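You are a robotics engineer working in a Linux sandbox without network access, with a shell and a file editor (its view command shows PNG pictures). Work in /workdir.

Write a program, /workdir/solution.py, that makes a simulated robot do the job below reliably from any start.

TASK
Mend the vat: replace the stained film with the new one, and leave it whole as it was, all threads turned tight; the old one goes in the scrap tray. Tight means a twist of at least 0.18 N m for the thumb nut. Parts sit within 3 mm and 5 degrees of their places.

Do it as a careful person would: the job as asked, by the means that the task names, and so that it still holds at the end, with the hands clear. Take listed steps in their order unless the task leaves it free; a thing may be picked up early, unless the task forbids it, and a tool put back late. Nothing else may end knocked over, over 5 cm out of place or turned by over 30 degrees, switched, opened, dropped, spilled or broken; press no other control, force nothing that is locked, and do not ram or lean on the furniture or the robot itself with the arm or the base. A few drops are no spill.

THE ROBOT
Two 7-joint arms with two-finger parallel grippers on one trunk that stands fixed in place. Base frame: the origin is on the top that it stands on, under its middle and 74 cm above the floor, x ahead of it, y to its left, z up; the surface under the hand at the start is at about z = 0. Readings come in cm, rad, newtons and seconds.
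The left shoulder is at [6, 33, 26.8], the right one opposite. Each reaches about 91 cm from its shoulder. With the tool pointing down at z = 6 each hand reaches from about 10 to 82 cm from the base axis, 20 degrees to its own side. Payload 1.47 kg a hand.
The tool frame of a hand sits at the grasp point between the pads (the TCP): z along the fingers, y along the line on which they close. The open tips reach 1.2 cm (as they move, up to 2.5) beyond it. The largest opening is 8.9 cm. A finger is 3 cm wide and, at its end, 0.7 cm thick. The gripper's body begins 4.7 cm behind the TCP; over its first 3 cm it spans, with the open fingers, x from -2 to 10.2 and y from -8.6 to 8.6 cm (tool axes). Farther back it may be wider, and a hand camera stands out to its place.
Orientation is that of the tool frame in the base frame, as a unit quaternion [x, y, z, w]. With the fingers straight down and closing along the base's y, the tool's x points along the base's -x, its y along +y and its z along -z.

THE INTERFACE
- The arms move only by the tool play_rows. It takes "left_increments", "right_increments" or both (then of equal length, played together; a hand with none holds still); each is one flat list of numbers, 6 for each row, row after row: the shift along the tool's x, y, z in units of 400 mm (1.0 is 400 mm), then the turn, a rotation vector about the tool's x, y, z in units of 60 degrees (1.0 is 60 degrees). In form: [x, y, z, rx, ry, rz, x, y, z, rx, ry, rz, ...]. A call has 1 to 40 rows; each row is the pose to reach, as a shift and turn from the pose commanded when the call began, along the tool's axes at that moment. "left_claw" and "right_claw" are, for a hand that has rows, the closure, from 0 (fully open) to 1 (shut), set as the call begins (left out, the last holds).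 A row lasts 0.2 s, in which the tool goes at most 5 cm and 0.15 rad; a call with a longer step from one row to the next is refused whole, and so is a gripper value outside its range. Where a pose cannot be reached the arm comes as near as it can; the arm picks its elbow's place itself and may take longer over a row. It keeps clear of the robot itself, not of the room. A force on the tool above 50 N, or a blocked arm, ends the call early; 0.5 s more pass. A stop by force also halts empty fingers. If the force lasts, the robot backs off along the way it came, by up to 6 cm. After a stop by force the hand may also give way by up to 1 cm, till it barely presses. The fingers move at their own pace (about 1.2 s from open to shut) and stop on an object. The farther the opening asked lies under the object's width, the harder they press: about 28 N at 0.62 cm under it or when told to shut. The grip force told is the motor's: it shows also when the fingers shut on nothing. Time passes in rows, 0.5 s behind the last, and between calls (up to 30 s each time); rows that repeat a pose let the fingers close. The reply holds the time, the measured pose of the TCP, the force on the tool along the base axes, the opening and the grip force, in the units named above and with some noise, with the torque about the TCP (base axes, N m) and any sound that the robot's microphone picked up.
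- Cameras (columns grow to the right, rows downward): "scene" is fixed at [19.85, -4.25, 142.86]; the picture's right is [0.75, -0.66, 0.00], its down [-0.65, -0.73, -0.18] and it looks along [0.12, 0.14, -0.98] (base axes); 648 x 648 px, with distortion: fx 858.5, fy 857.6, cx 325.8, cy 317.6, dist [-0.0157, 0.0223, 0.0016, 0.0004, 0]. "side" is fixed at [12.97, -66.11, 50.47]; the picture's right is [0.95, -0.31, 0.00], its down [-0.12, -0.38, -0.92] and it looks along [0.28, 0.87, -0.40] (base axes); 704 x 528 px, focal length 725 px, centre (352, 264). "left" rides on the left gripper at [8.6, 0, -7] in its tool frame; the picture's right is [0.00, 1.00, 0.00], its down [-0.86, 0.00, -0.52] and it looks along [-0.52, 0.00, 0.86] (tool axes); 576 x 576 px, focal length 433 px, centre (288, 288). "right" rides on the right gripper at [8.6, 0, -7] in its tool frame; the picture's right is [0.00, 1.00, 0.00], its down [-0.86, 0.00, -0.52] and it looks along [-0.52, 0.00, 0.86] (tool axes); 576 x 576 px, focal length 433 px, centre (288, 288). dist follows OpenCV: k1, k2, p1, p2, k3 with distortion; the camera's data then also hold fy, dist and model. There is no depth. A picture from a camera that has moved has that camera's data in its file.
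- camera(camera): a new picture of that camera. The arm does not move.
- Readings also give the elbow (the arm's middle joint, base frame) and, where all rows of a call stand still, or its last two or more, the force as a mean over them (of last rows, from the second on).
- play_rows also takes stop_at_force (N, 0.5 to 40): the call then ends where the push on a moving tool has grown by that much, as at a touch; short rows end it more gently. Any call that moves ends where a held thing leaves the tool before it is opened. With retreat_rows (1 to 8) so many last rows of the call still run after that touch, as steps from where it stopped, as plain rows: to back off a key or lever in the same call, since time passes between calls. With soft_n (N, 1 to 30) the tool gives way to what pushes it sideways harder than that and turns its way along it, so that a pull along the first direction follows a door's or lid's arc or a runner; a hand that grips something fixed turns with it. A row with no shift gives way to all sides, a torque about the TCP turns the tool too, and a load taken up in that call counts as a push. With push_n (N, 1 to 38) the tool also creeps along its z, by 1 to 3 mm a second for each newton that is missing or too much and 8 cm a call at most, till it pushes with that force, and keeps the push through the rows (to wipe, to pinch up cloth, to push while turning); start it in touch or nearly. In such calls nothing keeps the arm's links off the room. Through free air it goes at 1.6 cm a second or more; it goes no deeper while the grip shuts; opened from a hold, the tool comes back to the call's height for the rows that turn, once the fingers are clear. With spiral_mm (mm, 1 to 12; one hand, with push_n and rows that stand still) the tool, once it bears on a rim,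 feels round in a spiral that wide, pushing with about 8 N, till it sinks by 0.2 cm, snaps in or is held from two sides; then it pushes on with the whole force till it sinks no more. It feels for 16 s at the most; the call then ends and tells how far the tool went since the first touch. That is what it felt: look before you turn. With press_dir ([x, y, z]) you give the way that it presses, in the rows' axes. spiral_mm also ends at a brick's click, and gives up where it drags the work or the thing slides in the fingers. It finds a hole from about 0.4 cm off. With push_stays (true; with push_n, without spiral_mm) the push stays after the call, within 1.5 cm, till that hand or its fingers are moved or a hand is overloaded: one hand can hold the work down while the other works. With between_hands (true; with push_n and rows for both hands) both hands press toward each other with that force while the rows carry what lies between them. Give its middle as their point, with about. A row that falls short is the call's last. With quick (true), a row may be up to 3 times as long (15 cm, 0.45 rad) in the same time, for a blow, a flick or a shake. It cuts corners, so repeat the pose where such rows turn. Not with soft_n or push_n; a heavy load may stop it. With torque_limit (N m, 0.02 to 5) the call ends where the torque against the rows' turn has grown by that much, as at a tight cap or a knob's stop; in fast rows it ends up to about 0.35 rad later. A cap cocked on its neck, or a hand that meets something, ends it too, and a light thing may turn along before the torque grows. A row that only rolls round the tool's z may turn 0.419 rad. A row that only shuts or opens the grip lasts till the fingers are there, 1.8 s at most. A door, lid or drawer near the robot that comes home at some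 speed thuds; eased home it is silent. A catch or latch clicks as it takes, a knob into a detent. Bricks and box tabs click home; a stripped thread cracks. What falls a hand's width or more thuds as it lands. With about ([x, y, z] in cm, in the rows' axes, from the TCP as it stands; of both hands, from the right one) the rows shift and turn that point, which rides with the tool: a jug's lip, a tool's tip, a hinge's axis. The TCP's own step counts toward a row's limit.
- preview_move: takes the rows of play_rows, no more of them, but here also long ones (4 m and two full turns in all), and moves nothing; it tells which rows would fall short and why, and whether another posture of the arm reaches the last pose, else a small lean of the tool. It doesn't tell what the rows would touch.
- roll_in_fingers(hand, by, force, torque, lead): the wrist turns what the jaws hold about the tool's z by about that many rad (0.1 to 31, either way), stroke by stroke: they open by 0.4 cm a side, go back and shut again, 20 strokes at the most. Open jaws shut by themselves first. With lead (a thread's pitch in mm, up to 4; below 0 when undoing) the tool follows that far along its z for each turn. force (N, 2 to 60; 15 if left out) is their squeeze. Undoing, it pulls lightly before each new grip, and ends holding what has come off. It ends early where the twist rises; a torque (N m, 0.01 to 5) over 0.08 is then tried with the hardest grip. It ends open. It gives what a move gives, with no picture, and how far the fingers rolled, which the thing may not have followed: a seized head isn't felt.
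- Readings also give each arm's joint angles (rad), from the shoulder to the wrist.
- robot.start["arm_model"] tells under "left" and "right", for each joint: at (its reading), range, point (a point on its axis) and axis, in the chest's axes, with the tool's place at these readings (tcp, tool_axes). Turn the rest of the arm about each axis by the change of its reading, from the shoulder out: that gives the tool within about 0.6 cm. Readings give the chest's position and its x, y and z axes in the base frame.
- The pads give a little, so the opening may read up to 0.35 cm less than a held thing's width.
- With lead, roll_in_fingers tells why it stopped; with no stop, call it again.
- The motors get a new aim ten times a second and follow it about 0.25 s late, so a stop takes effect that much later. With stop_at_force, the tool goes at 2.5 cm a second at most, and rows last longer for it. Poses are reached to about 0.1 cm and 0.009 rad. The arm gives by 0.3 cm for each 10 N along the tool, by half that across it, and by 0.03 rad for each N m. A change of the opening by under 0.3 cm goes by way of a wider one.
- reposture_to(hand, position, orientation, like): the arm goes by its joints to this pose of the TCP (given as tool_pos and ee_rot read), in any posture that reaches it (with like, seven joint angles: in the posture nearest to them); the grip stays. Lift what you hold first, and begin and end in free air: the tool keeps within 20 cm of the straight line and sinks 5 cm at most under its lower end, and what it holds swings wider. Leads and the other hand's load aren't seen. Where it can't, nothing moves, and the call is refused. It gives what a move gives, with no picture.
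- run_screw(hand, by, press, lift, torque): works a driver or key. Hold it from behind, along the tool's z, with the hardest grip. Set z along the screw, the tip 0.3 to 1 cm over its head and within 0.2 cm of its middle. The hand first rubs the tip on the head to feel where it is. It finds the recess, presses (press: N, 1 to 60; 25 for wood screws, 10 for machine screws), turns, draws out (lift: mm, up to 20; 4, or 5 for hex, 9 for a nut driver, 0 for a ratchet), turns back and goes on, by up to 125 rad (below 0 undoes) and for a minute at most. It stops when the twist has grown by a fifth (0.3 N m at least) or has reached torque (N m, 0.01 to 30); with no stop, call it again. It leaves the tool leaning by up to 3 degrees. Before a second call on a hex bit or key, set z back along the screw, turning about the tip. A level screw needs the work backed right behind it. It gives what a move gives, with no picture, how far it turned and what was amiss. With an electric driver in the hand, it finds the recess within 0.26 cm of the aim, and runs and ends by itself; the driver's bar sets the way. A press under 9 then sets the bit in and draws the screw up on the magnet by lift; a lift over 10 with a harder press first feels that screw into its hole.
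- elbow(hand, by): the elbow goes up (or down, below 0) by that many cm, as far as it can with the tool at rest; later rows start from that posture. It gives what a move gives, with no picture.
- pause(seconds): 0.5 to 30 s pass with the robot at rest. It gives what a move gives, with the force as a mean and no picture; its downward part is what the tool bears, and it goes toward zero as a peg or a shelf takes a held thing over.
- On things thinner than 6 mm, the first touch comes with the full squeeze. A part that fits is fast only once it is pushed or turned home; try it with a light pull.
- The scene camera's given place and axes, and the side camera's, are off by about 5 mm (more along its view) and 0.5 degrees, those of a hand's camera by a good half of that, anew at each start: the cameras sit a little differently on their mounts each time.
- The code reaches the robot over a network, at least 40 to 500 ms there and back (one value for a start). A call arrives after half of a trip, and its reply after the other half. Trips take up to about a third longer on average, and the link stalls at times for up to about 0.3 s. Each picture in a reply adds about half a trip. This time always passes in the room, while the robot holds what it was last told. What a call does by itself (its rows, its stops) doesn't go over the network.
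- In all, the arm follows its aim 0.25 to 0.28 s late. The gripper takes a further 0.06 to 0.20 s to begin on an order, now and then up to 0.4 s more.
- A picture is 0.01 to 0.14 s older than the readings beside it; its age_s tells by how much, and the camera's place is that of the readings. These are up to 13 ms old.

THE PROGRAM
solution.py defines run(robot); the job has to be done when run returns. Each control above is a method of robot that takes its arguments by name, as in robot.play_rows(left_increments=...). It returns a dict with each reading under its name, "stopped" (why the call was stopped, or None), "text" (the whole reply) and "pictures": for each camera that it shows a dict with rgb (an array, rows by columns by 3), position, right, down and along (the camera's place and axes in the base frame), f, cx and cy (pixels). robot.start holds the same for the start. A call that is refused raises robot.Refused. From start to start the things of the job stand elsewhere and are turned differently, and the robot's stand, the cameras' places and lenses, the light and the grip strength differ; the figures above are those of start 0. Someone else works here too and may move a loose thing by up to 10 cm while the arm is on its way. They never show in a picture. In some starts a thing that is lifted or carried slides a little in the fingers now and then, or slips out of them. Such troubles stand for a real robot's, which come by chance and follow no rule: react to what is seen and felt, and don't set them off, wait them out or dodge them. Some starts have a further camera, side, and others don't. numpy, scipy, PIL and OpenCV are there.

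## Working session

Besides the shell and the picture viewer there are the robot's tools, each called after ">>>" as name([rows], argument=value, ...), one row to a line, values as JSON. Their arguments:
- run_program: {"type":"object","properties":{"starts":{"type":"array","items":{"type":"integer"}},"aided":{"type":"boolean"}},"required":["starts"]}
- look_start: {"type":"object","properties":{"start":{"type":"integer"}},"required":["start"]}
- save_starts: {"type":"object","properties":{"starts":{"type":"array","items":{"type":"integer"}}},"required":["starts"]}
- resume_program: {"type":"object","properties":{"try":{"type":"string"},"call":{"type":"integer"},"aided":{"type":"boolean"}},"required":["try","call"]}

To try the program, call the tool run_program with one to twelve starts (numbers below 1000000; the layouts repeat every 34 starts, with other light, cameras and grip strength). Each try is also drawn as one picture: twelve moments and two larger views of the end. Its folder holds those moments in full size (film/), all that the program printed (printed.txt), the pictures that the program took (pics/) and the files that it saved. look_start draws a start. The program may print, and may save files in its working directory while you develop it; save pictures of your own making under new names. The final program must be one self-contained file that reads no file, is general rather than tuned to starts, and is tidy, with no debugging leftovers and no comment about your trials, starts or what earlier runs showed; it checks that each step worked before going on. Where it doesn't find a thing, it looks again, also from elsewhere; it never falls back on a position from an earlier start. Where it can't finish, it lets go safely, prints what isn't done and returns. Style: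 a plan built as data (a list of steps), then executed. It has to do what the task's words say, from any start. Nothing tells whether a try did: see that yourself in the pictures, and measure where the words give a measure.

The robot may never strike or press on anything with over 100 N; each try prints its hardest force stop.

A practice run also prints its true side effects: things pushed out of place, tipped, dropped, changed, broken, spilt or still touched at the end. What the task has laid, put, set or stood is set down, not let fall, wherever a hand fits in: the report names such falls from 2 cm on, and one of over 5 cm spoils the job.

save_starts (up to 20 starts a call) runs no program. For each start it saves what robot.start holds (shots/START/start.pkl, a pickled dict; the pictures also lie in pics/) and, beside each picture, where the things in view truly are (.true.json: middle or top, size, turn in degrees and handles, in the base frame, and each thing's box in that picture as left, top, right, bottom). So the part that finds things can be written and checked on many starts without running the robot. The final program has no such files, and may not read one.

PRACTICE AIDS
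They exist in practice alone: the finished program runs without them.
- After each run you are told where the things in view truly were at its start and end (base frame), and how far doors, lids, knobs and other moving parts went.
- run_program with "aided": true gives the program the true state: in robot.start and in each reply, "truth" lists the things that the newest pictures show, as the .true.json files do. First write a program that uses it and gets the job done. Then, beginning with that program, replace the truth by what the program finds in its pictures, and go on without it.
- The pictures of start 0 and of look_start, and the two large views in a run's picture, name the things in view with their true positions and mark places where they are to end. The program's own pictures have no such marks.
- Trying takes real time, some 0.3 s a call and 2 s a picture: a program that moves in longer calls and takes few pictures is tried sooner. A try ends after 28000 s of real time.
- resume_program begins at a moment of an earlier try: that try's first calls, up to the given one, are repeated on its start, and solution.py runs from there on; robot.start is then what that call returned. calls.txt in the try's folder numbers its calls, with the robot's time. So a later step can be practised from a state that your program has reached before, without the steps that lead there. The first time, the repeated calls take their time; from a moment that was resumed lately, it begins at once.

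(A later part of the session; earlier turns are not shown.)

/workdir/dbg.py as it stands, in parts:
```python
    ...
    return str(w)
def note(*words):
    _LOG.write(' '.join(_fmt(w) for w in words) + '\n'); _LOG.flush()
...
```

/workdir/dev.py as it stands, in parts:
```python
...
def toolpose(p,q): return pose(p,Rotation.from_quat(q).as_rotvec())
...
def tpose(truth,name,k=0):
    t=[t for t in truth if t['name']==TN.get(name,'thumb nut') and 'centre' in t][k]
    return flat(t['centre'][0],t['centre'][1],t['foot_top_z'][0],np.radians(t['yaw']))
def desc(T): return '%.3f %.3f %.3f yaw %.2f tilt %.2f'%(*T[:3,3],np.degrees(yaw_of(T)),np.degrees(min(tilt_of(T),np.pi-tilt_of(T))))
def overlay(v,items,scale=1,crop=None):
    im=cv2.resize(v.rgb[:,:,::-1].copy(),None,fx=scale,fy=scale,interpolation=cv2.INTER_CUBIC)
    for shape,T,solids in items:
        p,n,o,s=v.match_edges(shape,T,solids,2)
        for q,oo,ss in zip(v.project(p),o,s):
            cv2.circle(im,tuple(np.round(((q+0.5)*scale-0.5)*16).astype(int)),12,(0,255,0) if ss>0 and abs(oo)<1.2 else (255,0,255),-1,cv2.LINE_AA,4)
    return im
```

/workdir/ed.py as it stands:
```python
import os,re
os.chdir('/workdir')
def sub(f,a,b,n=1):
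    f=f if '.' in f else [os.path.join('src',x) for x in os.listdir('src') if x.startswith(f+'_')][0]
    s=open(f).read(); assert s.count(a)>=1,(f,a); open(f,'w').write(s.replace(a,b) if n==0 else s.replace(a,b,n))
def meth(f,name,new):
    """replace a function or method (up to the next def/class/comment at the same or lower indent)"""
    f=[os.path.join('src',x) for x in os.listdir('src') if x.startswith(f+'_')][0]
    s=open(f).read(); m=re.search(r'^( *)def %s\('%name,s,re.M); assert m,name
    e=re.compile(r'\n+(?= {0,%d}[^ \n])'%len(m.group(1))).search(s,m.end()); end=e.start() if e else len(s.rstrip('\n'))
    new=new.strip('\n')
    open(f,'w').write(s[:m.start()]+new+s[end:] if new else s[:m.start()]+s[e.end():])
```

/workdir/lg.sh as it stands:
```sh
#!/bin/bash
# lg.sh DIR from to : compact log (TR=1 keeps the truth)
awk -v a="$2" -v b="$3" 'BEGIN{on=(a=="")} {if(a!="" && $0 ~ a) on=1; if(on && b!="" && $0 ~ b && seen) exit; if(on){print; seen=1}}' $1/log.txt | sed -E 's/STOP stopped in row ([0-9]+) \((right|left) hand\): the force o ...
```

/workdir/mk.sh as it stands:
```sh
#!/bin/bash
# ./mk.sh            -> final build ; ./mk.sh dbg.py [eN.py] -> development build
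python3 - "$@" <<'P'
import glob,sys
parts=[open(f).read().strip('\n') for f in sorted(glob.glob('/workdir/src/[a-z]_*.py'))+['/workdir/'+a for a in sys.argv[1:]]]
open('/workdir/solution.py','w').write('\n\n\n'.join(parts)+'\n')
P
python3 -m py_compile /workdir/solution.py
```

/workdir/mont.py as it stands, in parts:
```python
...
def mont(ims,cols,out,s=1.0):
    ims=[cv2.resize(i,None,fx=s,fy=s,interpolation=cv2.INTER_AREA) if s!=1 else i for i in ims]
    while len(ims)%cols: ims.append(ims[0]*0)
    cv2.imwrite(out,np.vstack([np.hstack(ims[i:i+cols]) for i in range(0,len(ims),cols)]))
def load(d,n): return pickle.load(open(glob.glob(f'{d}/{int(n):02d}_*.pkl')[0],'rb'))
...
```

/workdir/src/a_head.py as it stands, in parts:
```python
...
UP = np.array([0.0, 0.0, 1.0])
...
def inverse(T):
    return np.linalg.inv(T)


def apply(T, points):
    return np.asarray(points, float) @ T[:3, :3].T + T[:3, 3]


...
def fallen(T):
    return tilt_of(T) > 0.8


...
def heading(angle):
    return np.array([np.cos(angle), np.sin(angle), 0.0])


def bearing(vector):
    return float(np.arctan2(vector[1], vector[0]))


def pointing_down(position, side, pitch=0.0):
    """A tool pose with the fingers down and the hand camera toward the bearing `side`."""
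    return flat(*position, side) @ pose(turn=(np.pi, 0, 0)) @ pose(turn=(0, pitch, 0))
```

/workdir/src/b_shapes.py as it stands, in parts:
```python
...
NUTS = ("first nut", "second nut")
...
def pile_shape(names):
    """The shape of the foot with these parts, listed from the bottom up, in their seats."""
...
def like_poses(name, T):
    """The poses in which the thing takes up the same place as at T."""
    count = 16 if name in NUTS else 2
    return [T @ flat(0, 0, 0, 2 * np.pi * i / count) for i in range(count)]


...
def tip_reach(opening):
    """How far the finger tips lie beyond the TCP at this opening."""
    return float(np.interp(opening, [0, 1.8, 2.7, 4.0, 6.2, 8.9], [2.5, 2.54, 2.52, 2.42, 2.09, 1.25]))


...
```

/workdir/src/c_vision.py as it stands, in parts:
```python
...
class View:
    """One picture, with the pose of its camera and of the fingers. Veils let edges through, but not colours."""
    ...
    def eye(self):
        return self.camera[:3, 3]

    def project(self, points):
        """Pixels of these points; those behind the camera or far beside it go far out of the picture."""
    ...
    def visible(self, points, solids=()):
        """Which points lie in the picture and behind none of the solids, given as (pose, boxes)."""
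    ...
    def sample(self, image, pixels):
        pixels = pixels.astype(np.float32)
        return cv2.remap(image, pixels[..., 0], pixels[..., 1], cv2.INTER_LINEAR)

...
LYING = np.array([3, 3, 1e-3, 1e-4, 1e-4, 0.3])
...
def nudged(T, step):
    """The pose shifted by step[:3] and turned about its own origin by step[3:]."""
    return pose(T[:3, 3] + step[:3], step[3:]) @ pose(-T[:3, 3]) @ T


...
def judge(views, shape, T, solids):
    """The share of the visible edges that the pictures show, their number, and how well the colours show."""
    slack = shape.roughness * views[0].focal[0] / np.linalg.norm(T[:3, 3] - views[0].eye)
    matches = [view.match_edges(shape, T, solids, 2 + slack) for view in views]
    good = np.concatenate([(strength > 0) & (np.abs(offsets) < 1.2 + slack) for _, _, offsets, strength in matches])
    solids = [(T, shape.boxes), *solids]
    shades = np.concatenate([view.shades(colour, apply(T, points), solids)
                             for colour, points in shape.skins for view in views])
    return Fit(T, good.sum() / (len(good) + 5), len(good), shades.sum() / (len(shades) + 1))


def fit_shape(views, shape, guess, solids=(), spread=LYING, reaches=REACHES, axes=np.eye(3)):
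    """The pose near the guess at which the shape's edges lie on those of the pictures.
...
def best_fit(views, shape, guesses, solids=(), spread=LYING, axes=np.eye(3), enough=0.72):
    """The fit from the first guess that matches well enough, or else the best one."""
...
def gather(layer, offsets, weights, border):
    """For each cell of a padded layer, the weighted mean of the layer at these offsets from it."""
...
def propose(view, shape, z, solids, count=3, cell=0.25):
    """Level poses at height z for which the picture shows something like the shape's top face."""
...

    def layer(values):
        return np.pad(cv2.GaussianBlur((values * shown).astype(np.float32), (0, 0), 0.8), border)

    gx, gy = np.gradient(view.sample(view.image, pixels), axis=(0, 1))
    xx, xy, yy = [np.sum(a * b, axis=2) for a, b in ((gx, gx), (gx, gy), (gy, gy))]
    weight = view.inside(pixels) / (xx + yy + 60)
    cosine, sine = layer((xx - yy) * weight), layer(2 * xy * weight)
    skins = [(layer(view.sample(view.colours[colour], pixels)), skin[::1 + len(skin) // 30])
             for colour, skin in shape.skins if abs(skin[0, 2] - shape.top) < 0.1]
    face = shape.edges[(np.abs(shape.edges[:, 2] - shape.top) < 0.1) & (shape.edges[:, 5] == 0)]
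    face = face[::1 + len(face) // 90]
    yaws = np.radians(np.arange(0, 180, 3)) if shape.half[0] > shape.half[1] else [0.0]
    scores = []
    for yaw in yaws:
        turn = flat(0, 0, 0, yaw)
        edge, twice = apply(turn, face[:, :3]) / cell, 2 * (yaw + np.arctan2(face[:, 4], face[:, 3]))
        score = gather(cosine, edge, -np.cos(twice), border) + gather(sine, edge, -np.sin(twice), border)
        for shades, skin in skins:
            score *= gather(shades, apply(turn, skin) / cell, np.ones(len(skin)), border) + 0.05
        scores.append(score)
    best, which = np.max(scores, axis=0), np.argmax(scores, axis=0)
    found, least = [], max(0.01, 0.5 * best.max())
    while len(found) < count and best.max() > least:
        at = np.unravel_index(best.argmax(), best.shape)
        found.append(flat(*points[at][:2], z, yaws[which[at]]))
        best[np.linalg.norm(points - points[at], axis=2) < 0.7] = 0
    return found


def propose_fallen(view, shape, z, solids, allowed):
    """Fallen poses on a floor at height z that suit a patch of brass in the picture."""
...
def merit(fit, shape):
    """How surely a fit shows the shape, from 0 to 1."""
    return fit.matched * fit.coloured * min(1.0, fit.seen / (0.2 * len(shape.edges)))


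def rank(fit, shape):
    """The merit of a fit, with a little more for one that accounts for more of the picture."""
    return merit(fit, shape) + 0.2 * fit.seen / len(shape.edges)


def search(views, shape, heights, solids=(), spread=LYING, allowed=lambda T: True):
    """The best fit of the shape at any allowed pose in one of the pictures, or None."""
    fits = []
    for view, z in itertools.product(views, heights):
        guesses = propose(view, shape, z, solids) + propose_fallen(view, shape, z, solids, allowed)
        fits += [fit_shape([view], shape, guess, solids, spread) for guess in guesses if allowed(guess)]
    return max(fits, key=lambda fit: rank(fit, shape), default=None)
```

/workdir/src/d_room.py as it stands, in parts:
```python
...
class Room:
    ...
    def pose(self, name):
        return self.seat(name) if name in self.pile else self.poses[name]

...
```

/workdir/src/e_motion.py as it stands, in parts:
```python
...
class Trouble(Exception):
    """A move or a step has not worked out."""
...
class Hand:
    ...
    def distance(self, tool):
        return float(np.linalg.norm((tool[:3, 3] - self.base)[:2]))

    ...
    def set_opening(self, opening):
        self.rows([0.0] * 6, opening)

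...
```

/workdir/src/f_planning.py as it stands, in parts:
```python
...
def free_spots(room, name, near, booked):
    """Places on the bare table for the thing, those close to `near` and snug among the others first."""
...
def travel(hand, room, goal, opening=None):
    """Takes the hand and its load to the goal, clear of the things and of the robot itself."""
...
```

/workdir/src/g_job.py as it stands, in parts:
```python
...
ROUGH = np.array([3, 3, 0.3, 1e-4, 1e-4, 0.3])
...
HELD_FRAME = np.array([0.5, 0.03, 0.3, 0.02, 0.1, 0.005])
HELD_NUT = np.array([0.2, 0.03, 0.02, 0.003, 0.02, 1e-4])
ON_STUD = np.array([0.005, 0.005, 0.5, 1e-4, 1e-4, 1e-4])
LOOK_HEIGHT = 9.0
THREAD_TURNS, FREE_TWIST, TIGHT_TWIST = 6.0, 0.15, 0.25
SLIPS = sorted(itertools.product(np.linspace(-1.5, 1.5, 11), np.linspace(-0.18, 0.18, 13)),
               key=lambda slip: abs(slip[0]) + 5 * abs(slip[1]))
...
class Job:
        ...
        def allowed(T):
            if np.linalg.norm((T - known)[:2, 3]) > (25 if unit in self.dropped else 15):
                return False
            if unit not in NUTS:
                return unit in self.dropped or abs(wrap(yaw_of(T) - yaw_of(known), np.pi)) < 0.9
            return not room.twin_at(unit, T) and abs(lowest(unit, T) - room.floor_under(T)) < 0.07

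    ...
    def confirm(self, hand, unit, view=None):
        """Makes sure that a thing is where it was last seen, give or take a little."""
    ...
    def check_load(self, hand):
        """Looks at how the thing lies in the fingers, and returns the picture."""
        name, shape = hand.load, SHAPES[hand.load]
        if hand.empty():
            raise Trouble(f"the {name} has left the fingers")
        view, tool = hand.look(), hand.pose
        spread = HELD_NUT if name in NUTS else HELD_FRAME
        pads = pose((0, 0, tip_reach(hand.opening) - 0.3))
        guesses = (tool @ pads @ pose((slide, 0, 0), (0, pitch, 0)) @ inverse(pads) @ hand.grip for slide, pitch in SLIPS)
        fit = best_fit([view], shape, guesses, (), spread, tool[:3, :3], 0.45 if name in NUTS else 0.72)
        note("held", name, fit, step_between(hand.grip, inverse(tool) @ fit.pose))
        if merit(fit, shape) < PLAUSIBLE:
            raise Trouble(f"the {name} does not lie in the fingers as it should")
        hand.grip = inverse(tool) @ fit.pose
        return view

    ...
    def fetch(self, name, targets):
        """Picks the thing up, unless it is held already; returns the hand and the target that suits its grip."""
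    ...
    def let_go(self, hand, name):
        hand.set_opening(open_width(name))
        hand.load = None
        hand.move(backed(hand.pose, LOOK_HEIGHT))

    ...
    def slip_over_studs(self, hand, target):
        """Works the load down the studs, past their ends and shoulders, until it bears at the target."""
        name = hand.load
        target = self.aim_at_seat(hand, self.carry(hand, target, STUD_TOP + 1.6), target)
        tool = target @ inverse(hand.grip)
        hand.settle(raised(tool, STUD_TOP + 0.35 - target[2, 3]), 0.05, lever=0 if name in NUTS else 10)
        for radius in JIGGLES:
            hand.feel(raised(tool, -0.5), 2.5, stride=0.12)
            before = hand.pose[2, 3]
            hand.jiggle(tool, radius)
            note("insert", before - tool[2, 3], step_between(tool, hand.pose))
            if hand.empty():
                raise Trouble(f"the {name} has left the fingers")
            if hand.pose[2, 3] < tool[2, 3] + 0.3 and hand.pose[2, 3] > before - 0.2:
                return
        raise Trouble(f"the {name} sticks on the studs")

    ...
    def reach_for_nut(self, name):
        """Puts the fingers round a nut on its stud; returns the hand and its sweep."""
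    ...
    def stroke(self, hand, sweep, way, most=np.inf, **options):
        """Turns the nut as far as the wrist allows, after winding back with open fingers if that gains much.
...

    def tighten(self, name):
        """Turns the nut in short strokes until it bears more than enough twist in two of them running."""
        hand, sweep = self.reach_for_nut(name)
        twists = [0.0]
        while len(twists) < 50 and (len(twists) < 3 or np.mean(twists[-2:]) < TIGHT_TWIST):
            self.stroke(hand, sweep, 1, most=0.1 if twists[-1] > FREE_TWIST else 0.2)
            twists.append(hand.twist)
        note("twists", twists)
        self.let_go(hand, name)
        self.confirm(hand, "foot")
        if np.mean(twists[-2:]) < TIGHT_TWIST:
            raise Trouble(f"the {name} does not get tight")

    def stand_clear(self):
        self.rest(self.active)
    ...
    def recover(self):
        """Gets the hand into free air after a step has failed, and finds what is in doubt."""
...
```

```bash
cd /workdir && cat > /tmp/p.py <<'E'
from ed import *
sub('g','HELD_NUT = np.array([0.2, 0.03, 0.02, 0.003, 0.02, 1e-4])','HELD_NUT = np.array([0.12, 0.03, 0.3, 0.003, 0.02, 1e-4])')
sub('g','''        spread = HELD_NUT if name in NUTS else HELD_FRAME
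        pads = pose((0, 0, tip_reach(hand.opening) - 0.3))
        guesses = (tool @ pads @ pose((slide, 0, 0), (0, pitch, 0)) @ inverse(pads) @ hand.grip for slide, pitch in SLIPS)
        fit = best_fit([view], shape, guesses, (), spread, tool[:3, :3], 0.45 if name in NUTS else 0.72)
''','''        spread, way = (HELD_NUT, tool[2, :3]) if name in NUTS else (HELD_FRAME, heading(0))
        pads = pose((0, 0, tip_reach(hand.opening) - 0.3))
        guesses = (tool @ pads @ pose(slide * way, (0, pitch, 0)) @ inverse(pads) @ hand.grip for slide, pitch in SLIPS)
        fit = best_fit([view], shape, guesses, (), spread, tool[:3, :3])
''')
sub('g','if hand.pose[2, 3] < tool[2, 3] + 0.3 and','if hand.pose[2, 3] < tool[2, 3] + 0.4 and')
E
python3 /tmp/p.py; grep -h "^held.*nut" runs/02[45]_*/log.txt | grep -o " m0\.[0-9]*" | sort | uniq -c | head -8 | tr '\n' ' '; echo;  TR=1 W=260 ./lg.sh runs/025_start1 "STEP put on the new" "STEP put on the seal" | sed -E 's/(seal|wall|tray|stained|nut) [-0-9][^;]*;? ?//g; s/ J \[[^]]*\]//; s/ T \[[^]]*\]//' | cut -c1-170 | head -60;  TR=1 W=260 ./lg.sh runs/025_start3 "STEP make room" "STEP take off the first" | grep -E "calib|mount|TROU|pic" | sed -E 's/(seal|wall|tray|stained|nut|new) [-0-9][^;]*;? ?//g'| cut -c1-220
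```

```text
      1  m0.71       2  m0.73       2  m0.74       1  m0.76       2  m0.77       1  m0.78       8  m0.79       3  m0.80 
STEP put on the new film
397.6 r play19 claw=0.73 p [30.68,-44.32,11.82] psi -4.59 tilt 0.3 F [-0.4,-0.7,-0.5] op 2.39/0
[pic 33 right] foot 17.9 -5.1 0.0 y-124; new 29.3 -40.0 0.0 y-4; 
sight new film <29.25 -39.98 -0.00 y176.4 t0.0> m0.90 n435 c0.98
399.3 r play2  p [30.79,-44.22,8.99] psi -3.55 tilt 0.4 F [-0.5,0.4,0.3] op 2.39/0
402.4 r play12 force=4.0 p [30.73,-44.52,2.95] psi -3.55 tilt 0.3 F [-0.5,0.1,0.3] op 2.39/0
403.5 r play2  p [30.76,-44.3,2.75] psi -3.55 tilt 0.5 F [-0.3,0.3,-0.6] op 2.39/0
404.6 r play2  p [30.85,-44.35,2.76] psi -3.67 tilt 0.4 F [1.2,0.0,0.5] op 2.39/0
405.7 r play2  p [30.77,-44.39,2.82] psi -3.55 tilt 0.3 F [-0.1,0.0,-0.1] op 2.39/0
407.2 r play1 claw=1.0 p [30.78,-44.4,2.82] psi -3.55 tilt 0.3 F [0.4,-0.8,-0.2] op 1.00/28
408.8 r play4 force=9.0 p [30.74,-44.39,4.42] psi -3.55 tilt 0.2 F [0.0,-0.7,-1.1] op 1.00/27
[pic 34 right] foot 17.9 -5.1 0.0 y-124; new 29.2 -40.0 1.6 y-4; 
held new film <29.18 -39.95 1.54 y176.7 t0.3> m0.84 n277 c0.87 (-0.03 -0.03 0.05 | 0.01 0.25 -0.34)
413.1 r play15  p [22.71,-5.99,9.29] psi 56.05 tilt 0.2 F [-0.2,-0.4,-0.5] op 1.00/27
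[pic 35 right] foot 17.9 -5.1 0.0 y-124; new 18.2 -5.1 6.5 y56; 
held new film <18.14 -5.09 6.47 y-123.7 t0.2> m0.83 n284 c0.98 (0.03 0.04 -0.05 | -0.08 -0.07 0.07)
sight foot <17.91 -5.11 -0.00 y56.4 t0.0> m0.65 n250 c0.46
search <18.53 -4.31 -0.00 y55.2 t0.0> m0.41 n279 c0.45
TROUBLE the foot is not where it was
415.9 r play6 force=15.0 p [22.73,-6.03,12.16] psi 55.95 tilt 0.3 F [0.4,0.0,-0.4] op 1.00/27
418.0 r play6  p [20.17,0.28,16.98] psi 66.90 tilt 0.1 F [1.0,0.6,-0.2] op 1.00/28
[pic 36 right] foot 17.9 -5.1 0.0 y-124; new 15.5 0.3 14.1 y67; 
sight foot <17.94 -5.06 -0.00 y56.2 t0.0> m0.82 n378 c0.95
420.6 r play6  p [22.59,-6.05,9.52] psi 55.95 tilt 0.1 F [0.8,0.2,-1.3] op 1.00/28
[pic 37 right] foot 17.9 -5.1 0.0 y-124; new 18.0 -5.1 6.7 y56; 
held new film <17.99 -5.14 6.65 y-123.8 t0.4> m0.84 n281 c0.98 (-0.01 -0.03 0.04 | -0.15 0.04 -0.06)
sight foot <17.91 -5.12 -0.00 y56.4 t0.0> m0.68 n292 c0.50
search <17.91 -5.12 -0.00 y56.3 t0.0> m0.67 n294 c0.51
foot alone <17.91 -5.12 -0.00 y56.4 t0.0> m0.68 n293 c0.50 (0.00 -0.00 -0.00 | 0.00 -0.00 -0.01)
422.7 r play2  p [22.5,-5.96,8.09] psi 55.95 tilt 0.8 F [0.5,-0.1,-0.1] op 1.00/27
423.8 r play2  p [22.48,-5.92,8.21] psi 56.21 tilt 0.4 F [-0.2,1.0,0.2] op 1.00/27
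424.9 r play2  p [22.49,-6.04,8.18] psi 56.21 tilt 0.4 F [0.5,0.7,-0.4] op 1.00/28
429.6 r play23 force=2.5 p [22.57,-5.95,6.0] psi 56.21 tilt 0.5 F [0.6,-0.3,0.1] op 1.00/27 TOUCH r20
434.8 r play22 push_n=2 p [22.53,-6.06,4.78] psi 55.95 tilt 0.6 F [0.3,0.7,-0.3] op 1.00/28
insert 2.26 (0.01 -0.04 1.04 | -0.07 0.13 -0.15)
437.5 r play13 force=2.5 p [22.52,-6.04,3.74] psi 56.05 tilt 0.6 F [0.3,-0.2,-0.8] op 1.00/28 TOUCH r10
442.7 r play22 push_n=2 p [22.52,-6.08,3.7] psi 56.21 tilt 0.6 F [-1.0,-1.8,3.8] op 1.00/27
insert 0.00 (-0.00 -0.06 -0.04 | 0.24 0.03 0.11)
444.4 r play1 claw=0.73 p [22.51,-6.09,3.7] psi 56.21 tilt 0.6 F [0.6,0.1,0.3] op 2.41/0
445.9 r play4  p [22.46,-6.11,12.56] psi 56.21 tilt 0.6 F [0.5,-0.3,0.0] op 2.41/0
[pic 38 right] foot 17.9 -5.1 0.0 y-124; new 17.9 -5.2 0.9 y56; 
sight foot <17.92 -5.18 -0.00 y56.3 t0.0> m0.91 n843 c0.99
seated <17.93 -5.21 0.90 y56.3 t0.4> m0.95 n432 c0.98 (0.01 -0.03 0.00 | 0.30 -0.30 -0.03)
[pic 5 right] foot 20.8 -14.5 0.0 y-110; 
calibrate <20.87 -14.40 -0.16 y70.8 t0.0> m0.58 n1189 c0.90
[pic 6 right] foot 20.8 -14.5 0.0 y-110; 
calibrate <23.30 -15.71 -0.16 y69.8 t0.0> m0.21 n1354 c0.24
[pic 7 right] foot 20.8 -14.5 0.0 y-110; 
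calibrate <21.03 -14.46 0.57 y67.7 t0.0> m0.49 n1336 c0.70
[pic 8 right] foot 20.8 -14.5 0.0 y-110; 
calibrate <20.51 -14.45 0.61 y71.2 t0.0> m0.64 n1178 c0.85
[pic 9 right] foot 20.8 -14.5 0.0 y-110; 
calibrate <20.78 -14.64 0.60 y70.3 t0.0> m0.87 n1266 c0.83
mount right [0.517,-0.171,0.605] [0.001,-0.015,0.023] <20.75 -14.49 -0.02 y68.7 t0.2> [0.817,0.479,0.794,0.858]
TROUBLE the views of the vat do not agree
[pic 10 right] foot 20.8 -14.5 0.0 y-110; 
calibrate <20.82 -14.64 0.55 y70.1 t0.0> m0.84 n1263 c0.83
[pic 11 right] foot 20.8 -14.5 0.0 y-110; 
calibrate <20.51 -14.46 0.65 y71.1 t0.0> m0.65 n1171 c0.86
[pic 12 right] foot 20.8 -14.5 0.0 y-110; 
calibrate <21.08 -14.50 0.58 y67.4 t0.0> m0.43 n1440 c0.70
[pic 13 right] foot 20.8 -14.5 0.0 y-110; 
calibrate <20.87 -14.39 0.61 y70.3 t0.0> m0.83 n1240 c0.90
[pic 14 right] foot 20.8 -14.5 0.0 y-110; 
calibrate <21.44 -14.37 0.31 y71.3 t0.0> m0.37 n1169 c0.59
mount right [0.135,-0.097,0.542] [0.005,0.0,-0.003] <20.74 -14.50 0.05 y70.4 t0.0> [0.877,0.836,0.871]
[pic 15 right] foot 20.8 -14.5 0.0 y-110; 
[pic 16 right] foot 30.7 -15.6 0.0 y-110; 
```

```bash
cd /workdir && cat dev.py mont.py | head -70; python3 mont.py runs/025_start3 3 0.8 5 6 7 8 12 14; cp v/a.jpg v/b.jpg; python3 mont.py runs/025_start1 2 1 35 37
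```

```text
import glob,pickle,sys,os
for f in sorted(glob.glob('/workdir/src/[a-z]_*.py')): exec(compile(open(f).read(),f,'exec'))
from mont import mont,load
np.set_printoptions(precision=3,suppress=True,linewidth=200)
def toolpose(p,q): return pose(p,Rotation.from_quat(q).as_rotvec())
def vw(d,n,mount=None):
    o=load(d,n); v=View(o['pic'],mount,toolpose(o['p'],o['q']),o['op']); v.truth=o['truth']; return v
TN={'foot':'vat foot','seal':'seal frame','wall':'vat wall','new film':'new film','stained film':'stained film','tray':'scrap tray'}
def tpose(truth,name,k=0):
    t=[t for t in truth if t['name']==TN.get(name,'thumb nut') and 'centre' in t][k]
    return flat(t['centre'][0],t['centre'][1],t['foot_top_z'][0],np.radians(t['yaw']))
def desc(T): return '%.3f %.3f %.3f yaw %.2f tilt %.2f'%(*T[:3,3],np.degrees(yaw_of(T)),np.degrees(min(tilt_of(T),np.pi-tilt_of(T))))
def overlay(v,items,scale=1,crop=None):
    im=cv2.resize(v.rgb[:,:,::-1].copy(),None,fx=scale,fy=scale,interpolation=cv2.INTER_CUBIC)
    for shape,T,solids in items:
        p,n,o,s=v.match_edges(shape,T,solids,2)
        for q,oo,ss in zip(v.project(p),o,s):
            cv2.circle(im,tuple(np.round(((q+0.5)*scale-0.5)*16).astype(int)),12,(0,255,0) if ss>0 and abs(oo)<1.2 else (255,0,255),-1,cv2.LINE_AA,4)
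    return im
import pickle,cv2,numpy as np,glob,sys
def mont(ims,cols,out,s=1.0):
    ims=[cv2.resize(i,None,fx=s,fy=s,interpolation=cv2.INTER_AREA) if s!=1 else i for i in ims]
    while len(ims)%cols: ims.append(ims[0]*0)
    cv2.imwrite(out,np.vstack([np.hstack(ims[i:i+cols]) for i in range(0,len(ims),cols)]))
def load(d,n): return pickle.load(open(glob.glob(f'{d}/{int(n):02d}_*.pkl')[0],'rb'))
if __name__=='__main__':
    d=sys.argv[1]; ims=[]
    for n in sys.argv[4:]:
        im=load(d,n)['pic']['rgb'][:,:,::-1].copy(); cv2.putText(im,n,(5,25),0,0.8,(0,0,255),2); ims.append(im)
    mont(ims,int(sys.argv[2]),'v/a.jpg',float(sys.argv[3]))
```

View /workdir/v/b.jpg

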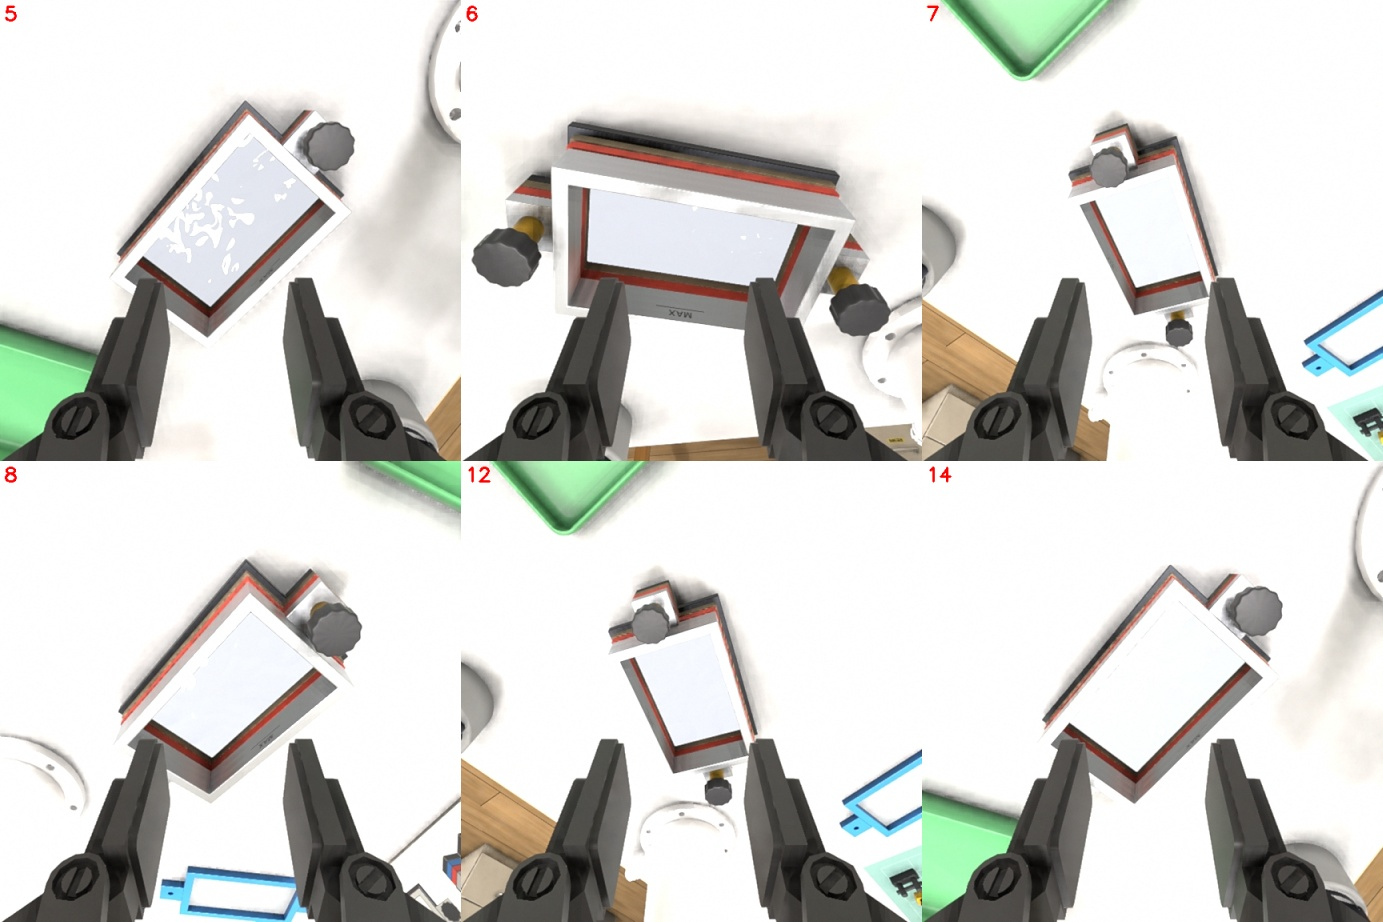

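View /workdir/v/a.jpg

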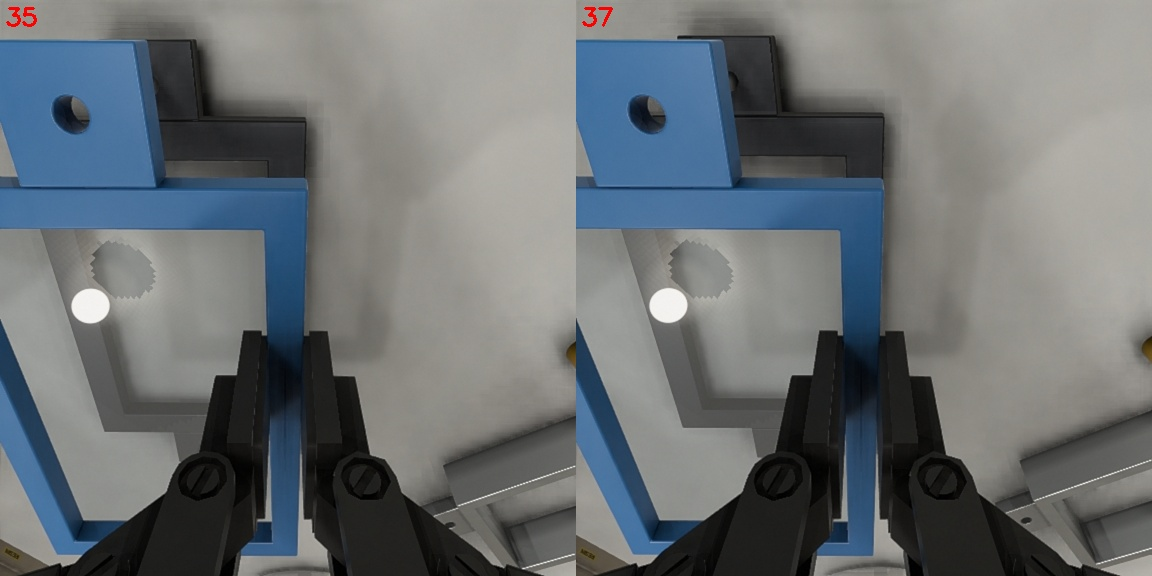

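```bash
cd /workdir && nproc; ls shots | tr '\n' ' '; echo; grep -H "^spot" runs/02[0-5]*/log.txt | awk '{m=substr($(NF-2),2)*substr($NF,2); if(m<0.75) print $1,$2,$3,$(NF-2),$(NF-1),$NF}' | head -20; cat > t18.py <<'E'
# vat search over uncalibrated pictures
from dev import *
from multiprocessing import Pool
GAIN=float(os.environ.get('G',1))
def one(f):
    o=pickle.load(open(f,'rb'))
    if o['mount'] is not None or not o['truth'] or len(o['pile'])<6: return None
    if not any(t['name']=='vat foot' for t in o['truth']): return None
    pic=dict(o['pic']); pic['rgb']=np.clip(pic['rgb']*GAIN,0,255).astype(np.uint8)
    v=View(pic,None,toolpose(o['p'],o['q']),o['op']); T=tpose(o['truth'],'foot')
    shape=pile_shape(o['pile'])
    if v.visible(apply(T,shape.hull)).mean()<0.7: return None
    import time; t0=time.process_time()
    fit=search([v],shape,[0],(),ROUGH); t0=time.process_time()-t0
    ref=max((fit_shape([v],shape,nudged(T,np.array([x,y,z,0,0,0])),(),ROUGH) for x in(-.4,0,.4) for y in(-.4,0,.4) for z in (-.4,.4)),key=lambda f:merit(f,shape))
    return f[5:],np.median(pic['rgb']),np.linalg.norm(v.eye-T[:3,3]),merit(fit,shape) if fit else 0,merit(ref,shape),ref.matched,np.linalg.norm((fit.pose-ref.pose)[:2,3]) if fit else 99,t0
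if __name__=='__main__':
    fs=[f for f in sorted(glob.glob('runs/02[05]*/*.pkl')) if int(os.path.basename(f)[:2])<16]
    with Pool() as p: R=[r for r in p.map(one,fs) if r]
    bad=[r for r in R if r[3]<r[4]-0.08]
    for r in bad[:25]: print('%s bright %d dist %.0f merit %.2f ref %.2f (m%.2f) err %.2f t%.1f'%r)
    print(len(R),'bad',len(bad),'ref pct',np.percentile([r[4] for r in R],[0,5,50]),'bright',np.percentile([r[1] for r in R],[0,10,50,90,100]),'time',np.mean([r[-1] for r in R]))
E
time python3 t18.py
```

```text
2
0 1 10 11 12 13 14 15 16 17 18 19 2 20 21 22 23 24 25 26 27 28 29 3 30 31 32 33 34 35 36 37 38 39 4 5 6 7 8 9 
runs/020_start0/log.txt:spot foot <15.14 m0.92 n1326 c0.80
runs/020_start11/log.txt:spot foot <21.17 m0.91 n1430 c0.80
runs/020_start3/log.txt:spot foot <20.65 m0.90 n1343 c0.82
runs/020_start8/log.txt:spot foot <26.38 m0.90 n1357 c0.81
runs/022_start3/log.txt:spot foot <20.65 m0.91 n1347 c0.82
020_start1/07_right.pkl bright 150 dist 36 merit 0.75 ref 0.86 (m0.90) err 0.02 t1.7
020_start11/04_right.pkl bright 142 dist 51 merit 0.03 ref 0.81 (m0.91) err 25.75 t1.8
020_start3/03_left.pkl bright 166 dist 57 merit 0.08 ref 0.83 (m0.91) err 47.12 t1.6
020_start3/04_right.pkl bright 253 dist 51 merit 0.07 ref 0.78 (m0.88) err 22.84 t1.3
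020_start3/05_right.pkl bright 252 dist 29 merit 0.42 ref 0.83 (m0.87) err 0.05 t0.9
020_start3/06_right.pkl bright 254 dist 24 merit 0.24 ref 0.70 (m0.79) err 0.46 t0.9
020_start3/07_right.pkl bright 254 dist 36 merit 0.36 ref 0.58 (m0.84) err 0.15 t1.0
020_start3/08_right.pkl bright 254 dist 29 merit 0.54 ref 0.77 (m0.83) err 0.08 t0.9
020_start4/04_right.pkl bright 170 dist 50 merit 0.06 ref 0.77 (m0.88) err 25.69 t1.3
020_start4/05_right.pkl bright 156 dist 29 merit 0.63 ref 0.82 (m0.85) err 0.11 t1.0
020_start4/06_right.pkl bright 183 dist 24 merit 0.41 ref 0.68 (m0.74) err 0.53 t1.0
020_start4/08_right.pkl bright 150 dist 29 merit 0.26 ref 0.73 (m0.80) err 0.57 t1.1
020_start6/01_right.pkl bright 167 dist 60 merit 0.08 ref 0.84 (m0.93) err 34.83 t1.8
020_start6/06_right.pkl bright 159 dist 24 merit 0.38 ref 0.75 (m0.81) err 0.26 t0.9
020_start6/09_right.pkl bright 162 dist 27 merit 0.57 ref 0.72 (m0.85) err 0.15 t0.9
020_start7/04_right.pkl bright 165 dist 50 merit 0.05 ref 0.77 (m0.88) err 25.86 t1.2
020_start7/05_right.pkl bright 155 dist 29 merit 0.56 ref 0.81 (m0.89) err 0.07 t0.9
020_start7/08_right.pkl bright 124 dist 29 merit 0.45 ref 0.74 (m0.82) err 0.31 t1.0
020_start8/06_right.pkl bright 151 dist 24 merit 0.51 ref 0.67 (m0.74) err 0.10 t0.9
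020_start9/04_right.pkl bright 167 dist 52 merit 0.07 ref 0.77 (m0.89) err 19.52 t2.4
025_start3/03_left.pkl bright 166 dist 57 merit 0.08 ref 0.82 (m0.90) err 47.32 t1.3
025_start3/04_right.pkl bright 253 dist 51 merit 0.07 ref 0.78 (m0.89) err 22.82 t1.3
025_start3/05_right.pkl bright 252 dist 29 merit 0.52 ref 0.83 (m0.87) err 0.01 t1.0
025_start3/06_right.pkl bright 247 dist 24 merit 0.05 ref 0.76 (m0.84) err 2.76 t1.0
025_start3/07_right.pkl bright 254 dist 36 merit 0.34 ref 0.69 (m0.80) err 0.40 t1.1
140 bad 34 ref pct [0.579 0.678 0.772] bright [124.  138.9 157.  253.  254. ] time 1.2177558249000007
real	8m6.489s
user	15m30.327s
sys	0m10.922s
```

```bash
cd /workdir && cat > t19.py <<'E'
from dev import *
ims=[]
for f in ['020_start4/04_right','020_start3/03_left','020_start6/01_right','020_start4/08_right','020_start4/06_right','020_start6/06_right']:
    o=pickle.load(open('runs/'+f+'.pkl','rb')); v=View(o['pic'],None,toolpose(o['p'],o['q']),o['op']); T=tpose(o['truth'],'foot'); shape=pile_shape(o['pile'])
    print(f,desc(T))
    for g in propose(v,shape,0,()):
        fit=fit_shape([v],shape,g,(),ROUGH); print('   ',desc(g),'->',desc(fit.pose),'%.2f %.2f'%(fit.matched,fit.coloured))
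    ims.append(overlay(v,[(shape,search([v],shape,[0],(),ROUGH).pose,())]))
mont(ims,3,'v/a.jpg',0.85)
E
python3 t19.py
```

```text
020_start4/04_right 21.200 -10.200 0.000 yaw -113.00 tilt 0.00
    9.500 -31.500 0.000 yaw 21.00 tilt 0.00 -> 10.009 -31.112 0.790 yaw 20.15 tilt 0.00 0.15 0.33
    8.500 -31.750 0.000 yaw 21.00 tilt 0.00 -> 8.571 -31.638 0.355 yaw 20.59 tilt 0.00 0.19 0.32
    7.500 -32.000 0.000 yaw 18.00 tilt 0.00 -> 7.705 -32.031 0.103 yaw 18.85 tilt 0.00 0.19 0.32
020_start3/03_left 20.800 -14.500 0.000 yaw -110.00 tilt 0.00
    8.500 32.000 0.000 yaw 156.00 tilt 0.00 -> 9.598 31.396 1.526 yaw 156.47 tilt 0.00 0.25 0.31
    8.000 31.500 0.000 yaw 147.00 tilt 0.00 -> 8.776 31.122 1.238 yaw 144.72 tilt 0.00 0.23 0.30
    9.000 31.000 0.000 yaw 147.00 tilt 0.00 -> 9.442 30.683 0.878 yaw 144.82 tilt 0.00 0.19 0.31
020_start6/01_right 16.100 -6.000 0.000 yaw -73.00 tilt 0.00
    40.750 -32.500 0.000 yaw 12.00 tilt 0.00 -> 40.270 -32.261 0.459 yaw 10.64 tilt 0.00 0.46 0.16
    41.500 -32.500 0.000 yaw 12.00 tilt 0.00 -> 41.528 -32.028 0.015 yaw 10.56 tilt 0.00 0.30 0.21
    39.500 -32.750 0.000 yaw 9.00 tilt 0.00 -> 39.412 -32.423 -0.174 yaw 10.53 tilt 0.00 0.47 0.16
020_start4/08_right 21.200 -10.200 0.000 yaw -113.00 tilt 0.00
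    20.750 -9.750 0.000 yaw 69.00 tilt 0.00 -> 20.738 -9.902 -0.033 yaw 69.42 tilt 0.00 0.35 0.75
    20.250 -5.750 0.000 yaw 66.00 tilt 0.00 -> 20.267 -5.841 -0.167 yaw 66.36 tilt 0.00 0.13 0.29
    18.750 -9.000 0.000 yaw 66.00 tilt 0.00 -> 18.832 -9.246 -0.345 yaw 66.07 tilt 0.00 0.21 0.36
020_start4/06_right 21.200 -10.200 0.000 yaw -113.00 tilt 0.00
    21.500 -10.500 0.000 yaw 69.00 tilt 0.00 -> 21.406 -10.402 -0.332 yaw 67.89 tilt 0.00 0.44 0.90
    21.500 -9.750 0.000 yaw 66.00 tilt 0.00 -> 21.453 -9.817 -0.364 yaw 66.46 tilt 0.00 0.51 0.81
    21.000 -11.000 0.000 yaw 66.00 tilt 0.00 -> 20.943 -11.002 -0.407 yaw 66.53 tilt 0.00 0.47 0.77
020_start6/06_right 16.100 -6.000 0.000 yaw -73.00 tilt 0.00
    16.250 -5.750 0.000 yaw 108.00 tilt 0.00 -> 16.320 -5.864 0.011 yaw 107.26 tilt 0.00 0.44 0.86
    16.500 -6.500 0.000 yaw 108.00 tilt 0.00 -> 16.484 -6.360 -0.040 yaw 107.39 tilt 0.00 0.45 0.85
    17.000 -5.750 0.000 yaw 105.00 tilt 0.00 -> 16.972 -5.763 0.201 yaw 105.23 tilt 0.00 0.24 0.77
```

View /workdir/v/a.jpg

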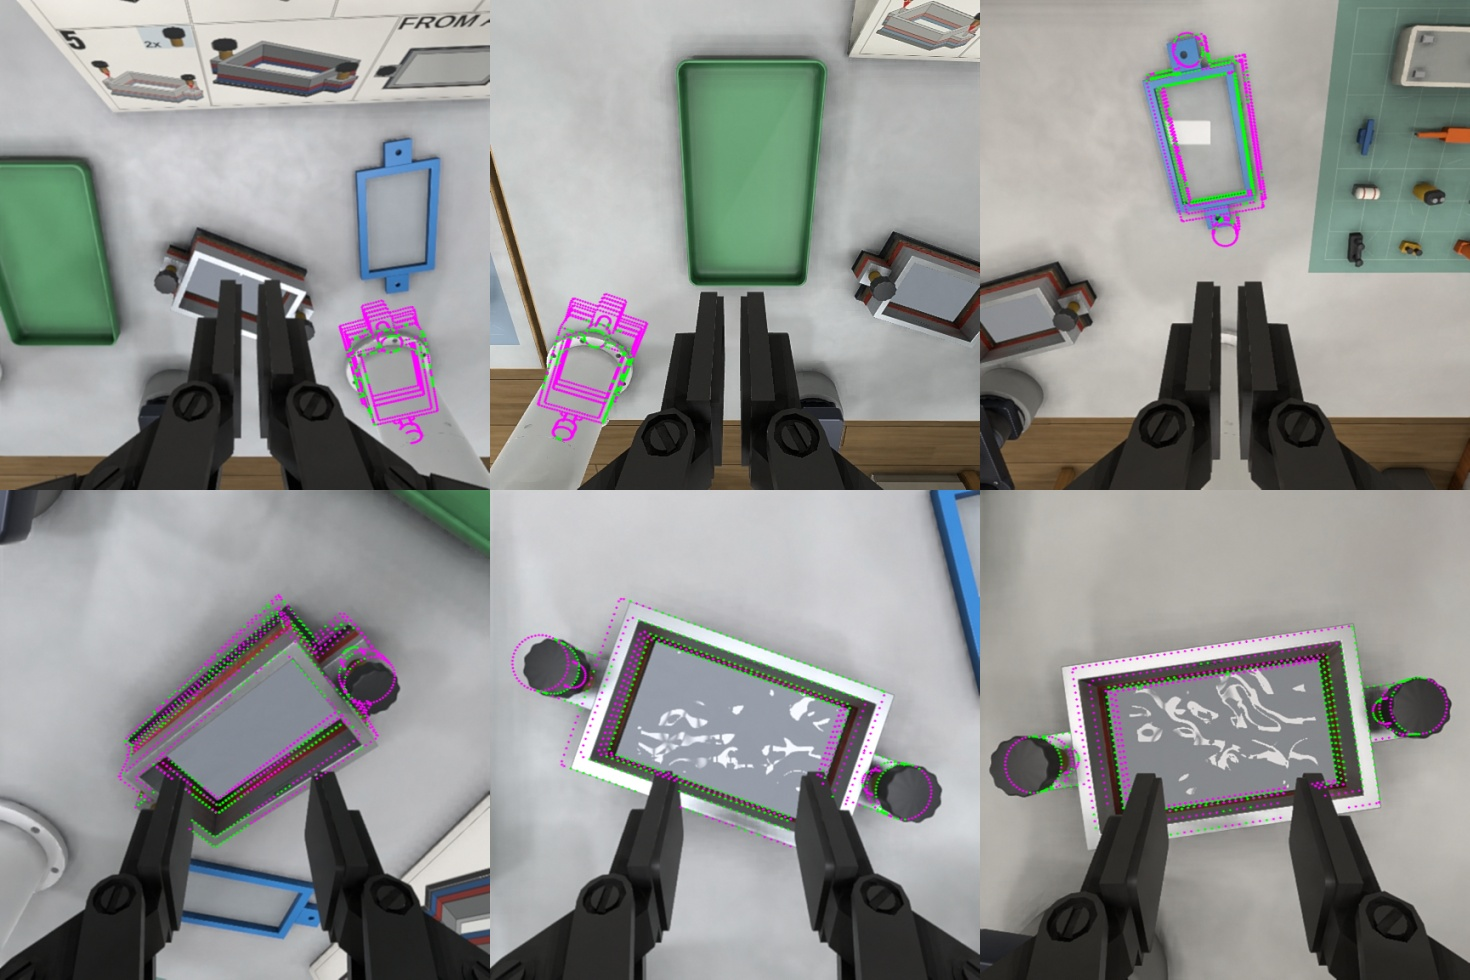

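```bash
cd /workdir && cat > /tmp/p.py <<'E'
from ed import *
sub('c','''    skins = [(layer(view.sample(view.colours[colour], pixels)), skin[::1 + len(skin) // 30])
             for colour, skin in shape.skins if abs(skin[0, 2] - shape.top) < 0.1]
''','''    skins = {}
    for colour, skin in shape.skins:
        above = skin[0, 2] - shape.top
        if above > -0.1:
            shades = layer(view.sample(view.colours[colour], view.project(points + above * UP)))
            skins.setdefault(colour, []).append((shades, skin[::1 + len(skin) // 30]))
''')
sub('c','''        for shades, skin in skins:
            score *= gather(shades, apply(turn, skin) / cell, np.ones(len(skin)), border) + 0.05
''','''        for alike in skins.values():
            score *= 0.05 + np.mean([gather(shades, apply(turn, skin) / cell, np.ones(len(skin)), border)
                                     for shades, skin in alike], axis=0)
''')
sub('c','''    found, least = [], max(0.01, 0.5 * best.max())''','''    found, least = [], max(0.01, 0.4 * best.max())''')
sub('c','''        best[np.linalg.norm(points - points[at], axis=2) < 0.7] = 0''','''        best[np.linalg.norm(points - points[at], axis=2) < 0.5 * shape.half[1]] = 0''')
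meth('c','search','''
def polish(view, shape, fit, solids, spread):
    """The fit, or a better one that is reached by starting again a little beside it."""
    steps = [sign * 0.45 * axis for axis, free in zip(np.eye(6)[:3], spread) if free > 0.1 for sign in (1, -1)]
    while fit.matched < 0.8:
        fits = (fit_shape([view], shape, nudged(fit.pose, step), solids, spread) for step in steps)
        better = next((other for other in fits if merit(other, shape) > merit(fit, shape) + 0.04), None)
        if better is None:
            break
        fit = better
    return fit


def search(views, shape, heights, solids=(), spread=LYING, allowed=lambda T: True):
    """The best fit of the shape at any allowed pose in one of the pictures, or None."""
    fits = []
    for view, z in itertools.product(views, heights):
        guesses = propose(view, shape, z, solids) + propose_fallen(view, shape, z, solids, allowed)
        fits += [(view, fit_shape([view], shape, guess, solids, spread)) for guess in guesses if allowed(guess)]
    best = sorted(fits, key=lambda pair: -rank(pair[1], shape))[:2]
    fits = [polish(view, shape, fit, solids, spread) for view, fit in best if fit.coloured > 0.4]
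    return max(fits, key=lambda fit: rank(fit, shape), default=None)
''')
E
python3 /tmp/p.py; cat > t18.py <<'E'
# vat search over uncalibrated pictures
from dev import *
from multiprocessing import Pool
cv2.setNumThreads(1)
GAIN=float(os.environ.get('G',1))
def one(f):
    o=pickle.load(open(f,'rb'))
    if o['mount'] is not None or not o['truth'] or len(o['pile'])<6: return None
    if not any(t['name']=='vat foot' for t in o['truth']): return None
    pic=dict(o['pic']); pic['rgb']=np.clip(pic['rgb']*GAIN,0,255).astype(np.uint8)
    v=View(pic,None,toolpose(o['p'],o['q']),o['op']); T=tpose(o['truth'],'foot')
    shape=pile_shape(o['pile'])
    if v.visible(apply(T,shape.hull)).mean()<0.7: return None
    import time; t0=time.process_time()
    fit=search([v],shape,[0],(),ROUGH); t0=time.process_time()-t0
    return f[5:],np.median(pic['rgb']),np.linalg.norm(v.eye-T[:3,3]),merit(fit,shape) if fit else 0,fit.matched if fit else 0,np.linalg.norm((fit.pose-T)[:2,3]) if fit else 99,t0
if __name__=='__main__':
    fs=[f for d in sys.argv[1:] for f in sorted(glob.glob('runs/'+d+'/*.pkl')) if int(os.path.basename(f)[:2])<16]
    with Pool() as p: R=[r for r in p.map(one,fs,1) if r]
    bad=[r for r in R if r[4]<0.72]
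    for r in bad[:25]: print('%s bright %d dist %.0f merit %.2f (m%.2f) err %.2f t%.1f'%r)
    print(len(R),'bad',len(bad),'time',np.mean([r[-1] for r in R]))
E
export OMP_NUM_THREADS=1 OPENBLAS_NUM_THREADS=1; time python3 t18.py '020_start[34679]' 025_start3
```

```text
51 bad 0 time 1.8943631480588232
real	0m51.131s
user	1m38.038s
sys	0m2.350s
```

```bash
cd /workdir && cat > /tmp/p.py <<'E'
from ed import *
sub('c','len(good), shades.sum() / (len(shades) + 1))','len(good), (shades.sum() + 1.4) / (len(shades) + 2))')
sub('g','THREAD_TURNS, FREE_TWIST, TIGHT_TWIST = 6.0, 0.15, 0.25','THREAD_TURNS, FREE_TWIST, AMPLE_TWIST, STEADY_TWIST = 6.0, 0.15, 0.30, 0.23')
sub('g','''def note(*words):''','''def shows_tight(twists):
    """Whether the last strokes met well over the 0.18 N m asked for: two by a wide margin, or six by a smaller."""
    return sum(twists[-2:]) >= 2 * AMPLE_TWIST or sum(twists[-6:]) >= 6 * STEADY_TWIST


def note(*words):''')
meth('g','tighten','''
    def tighten(self, name):
        """Turns the nut in short strokes until it is tight."""
        hand, sweep = self.reach_for_nut(name)
        twists = [0.0]
        while len(twists) < 50 and not shows_tight(twists):
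            self.stroke(hand, sweep, 1, most=0.1 if twists[-1] > FREE_TWIST else 0.2)
            twists.append(hand.twist)
        note("twists", twists)
        self.let_go(hand, name)
        self.confirm(hand, "foot")
        if not shows_tight(twists):
            raise Trouble(f"the {name} does not get tight")
''')
E
python3 /tmp/p.py; cat > e14.py <<'E'
# nuts off, dropped, stood up, on, tightened
def drop(job, name, where, z, pitch):
    h, _ = job.fetch(name, like_poses(name, where))
    tool = pointing_down((*where[:2, 3], z + 4.8), bearing(where[:3, 3] - h.base) + 1.0, pitch)
    travel(h, job.room, tool)
    h.set_opening(4.5); h.set_opening(1.0)
    job.recover()
def drops(job, name, k):
    rng = np.random.default_rng(k + int(job.home[0, 3] * 100))
    spots = [s for s in itertools.islice(free_spots(job.room, name, job.room.poses['foot'][:3, 3] + (5, 0, 0), {}), 16) if job.active.distance(s) > 25]
    where = spots[rng.integers(len(spots))]
    if job.active.load is None and not fallen(job.room.pose(name)) and k not in _DONE:
        _DONE.append(k)
        drop(job, name, where, 4.0, rng.uniform(0.1, 0.6))
_DONE = []
PLAN = PLAN[:4] + [s for k in range(4) for s in (('drop', drops, (NUTS[k % 2], k)), ('stand', Job.stand_up, (NUTS[k % 2],)))] + PLAN[11:15]
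E
./mk.sh dbg.py e14.py
```

```text
(no output)
```

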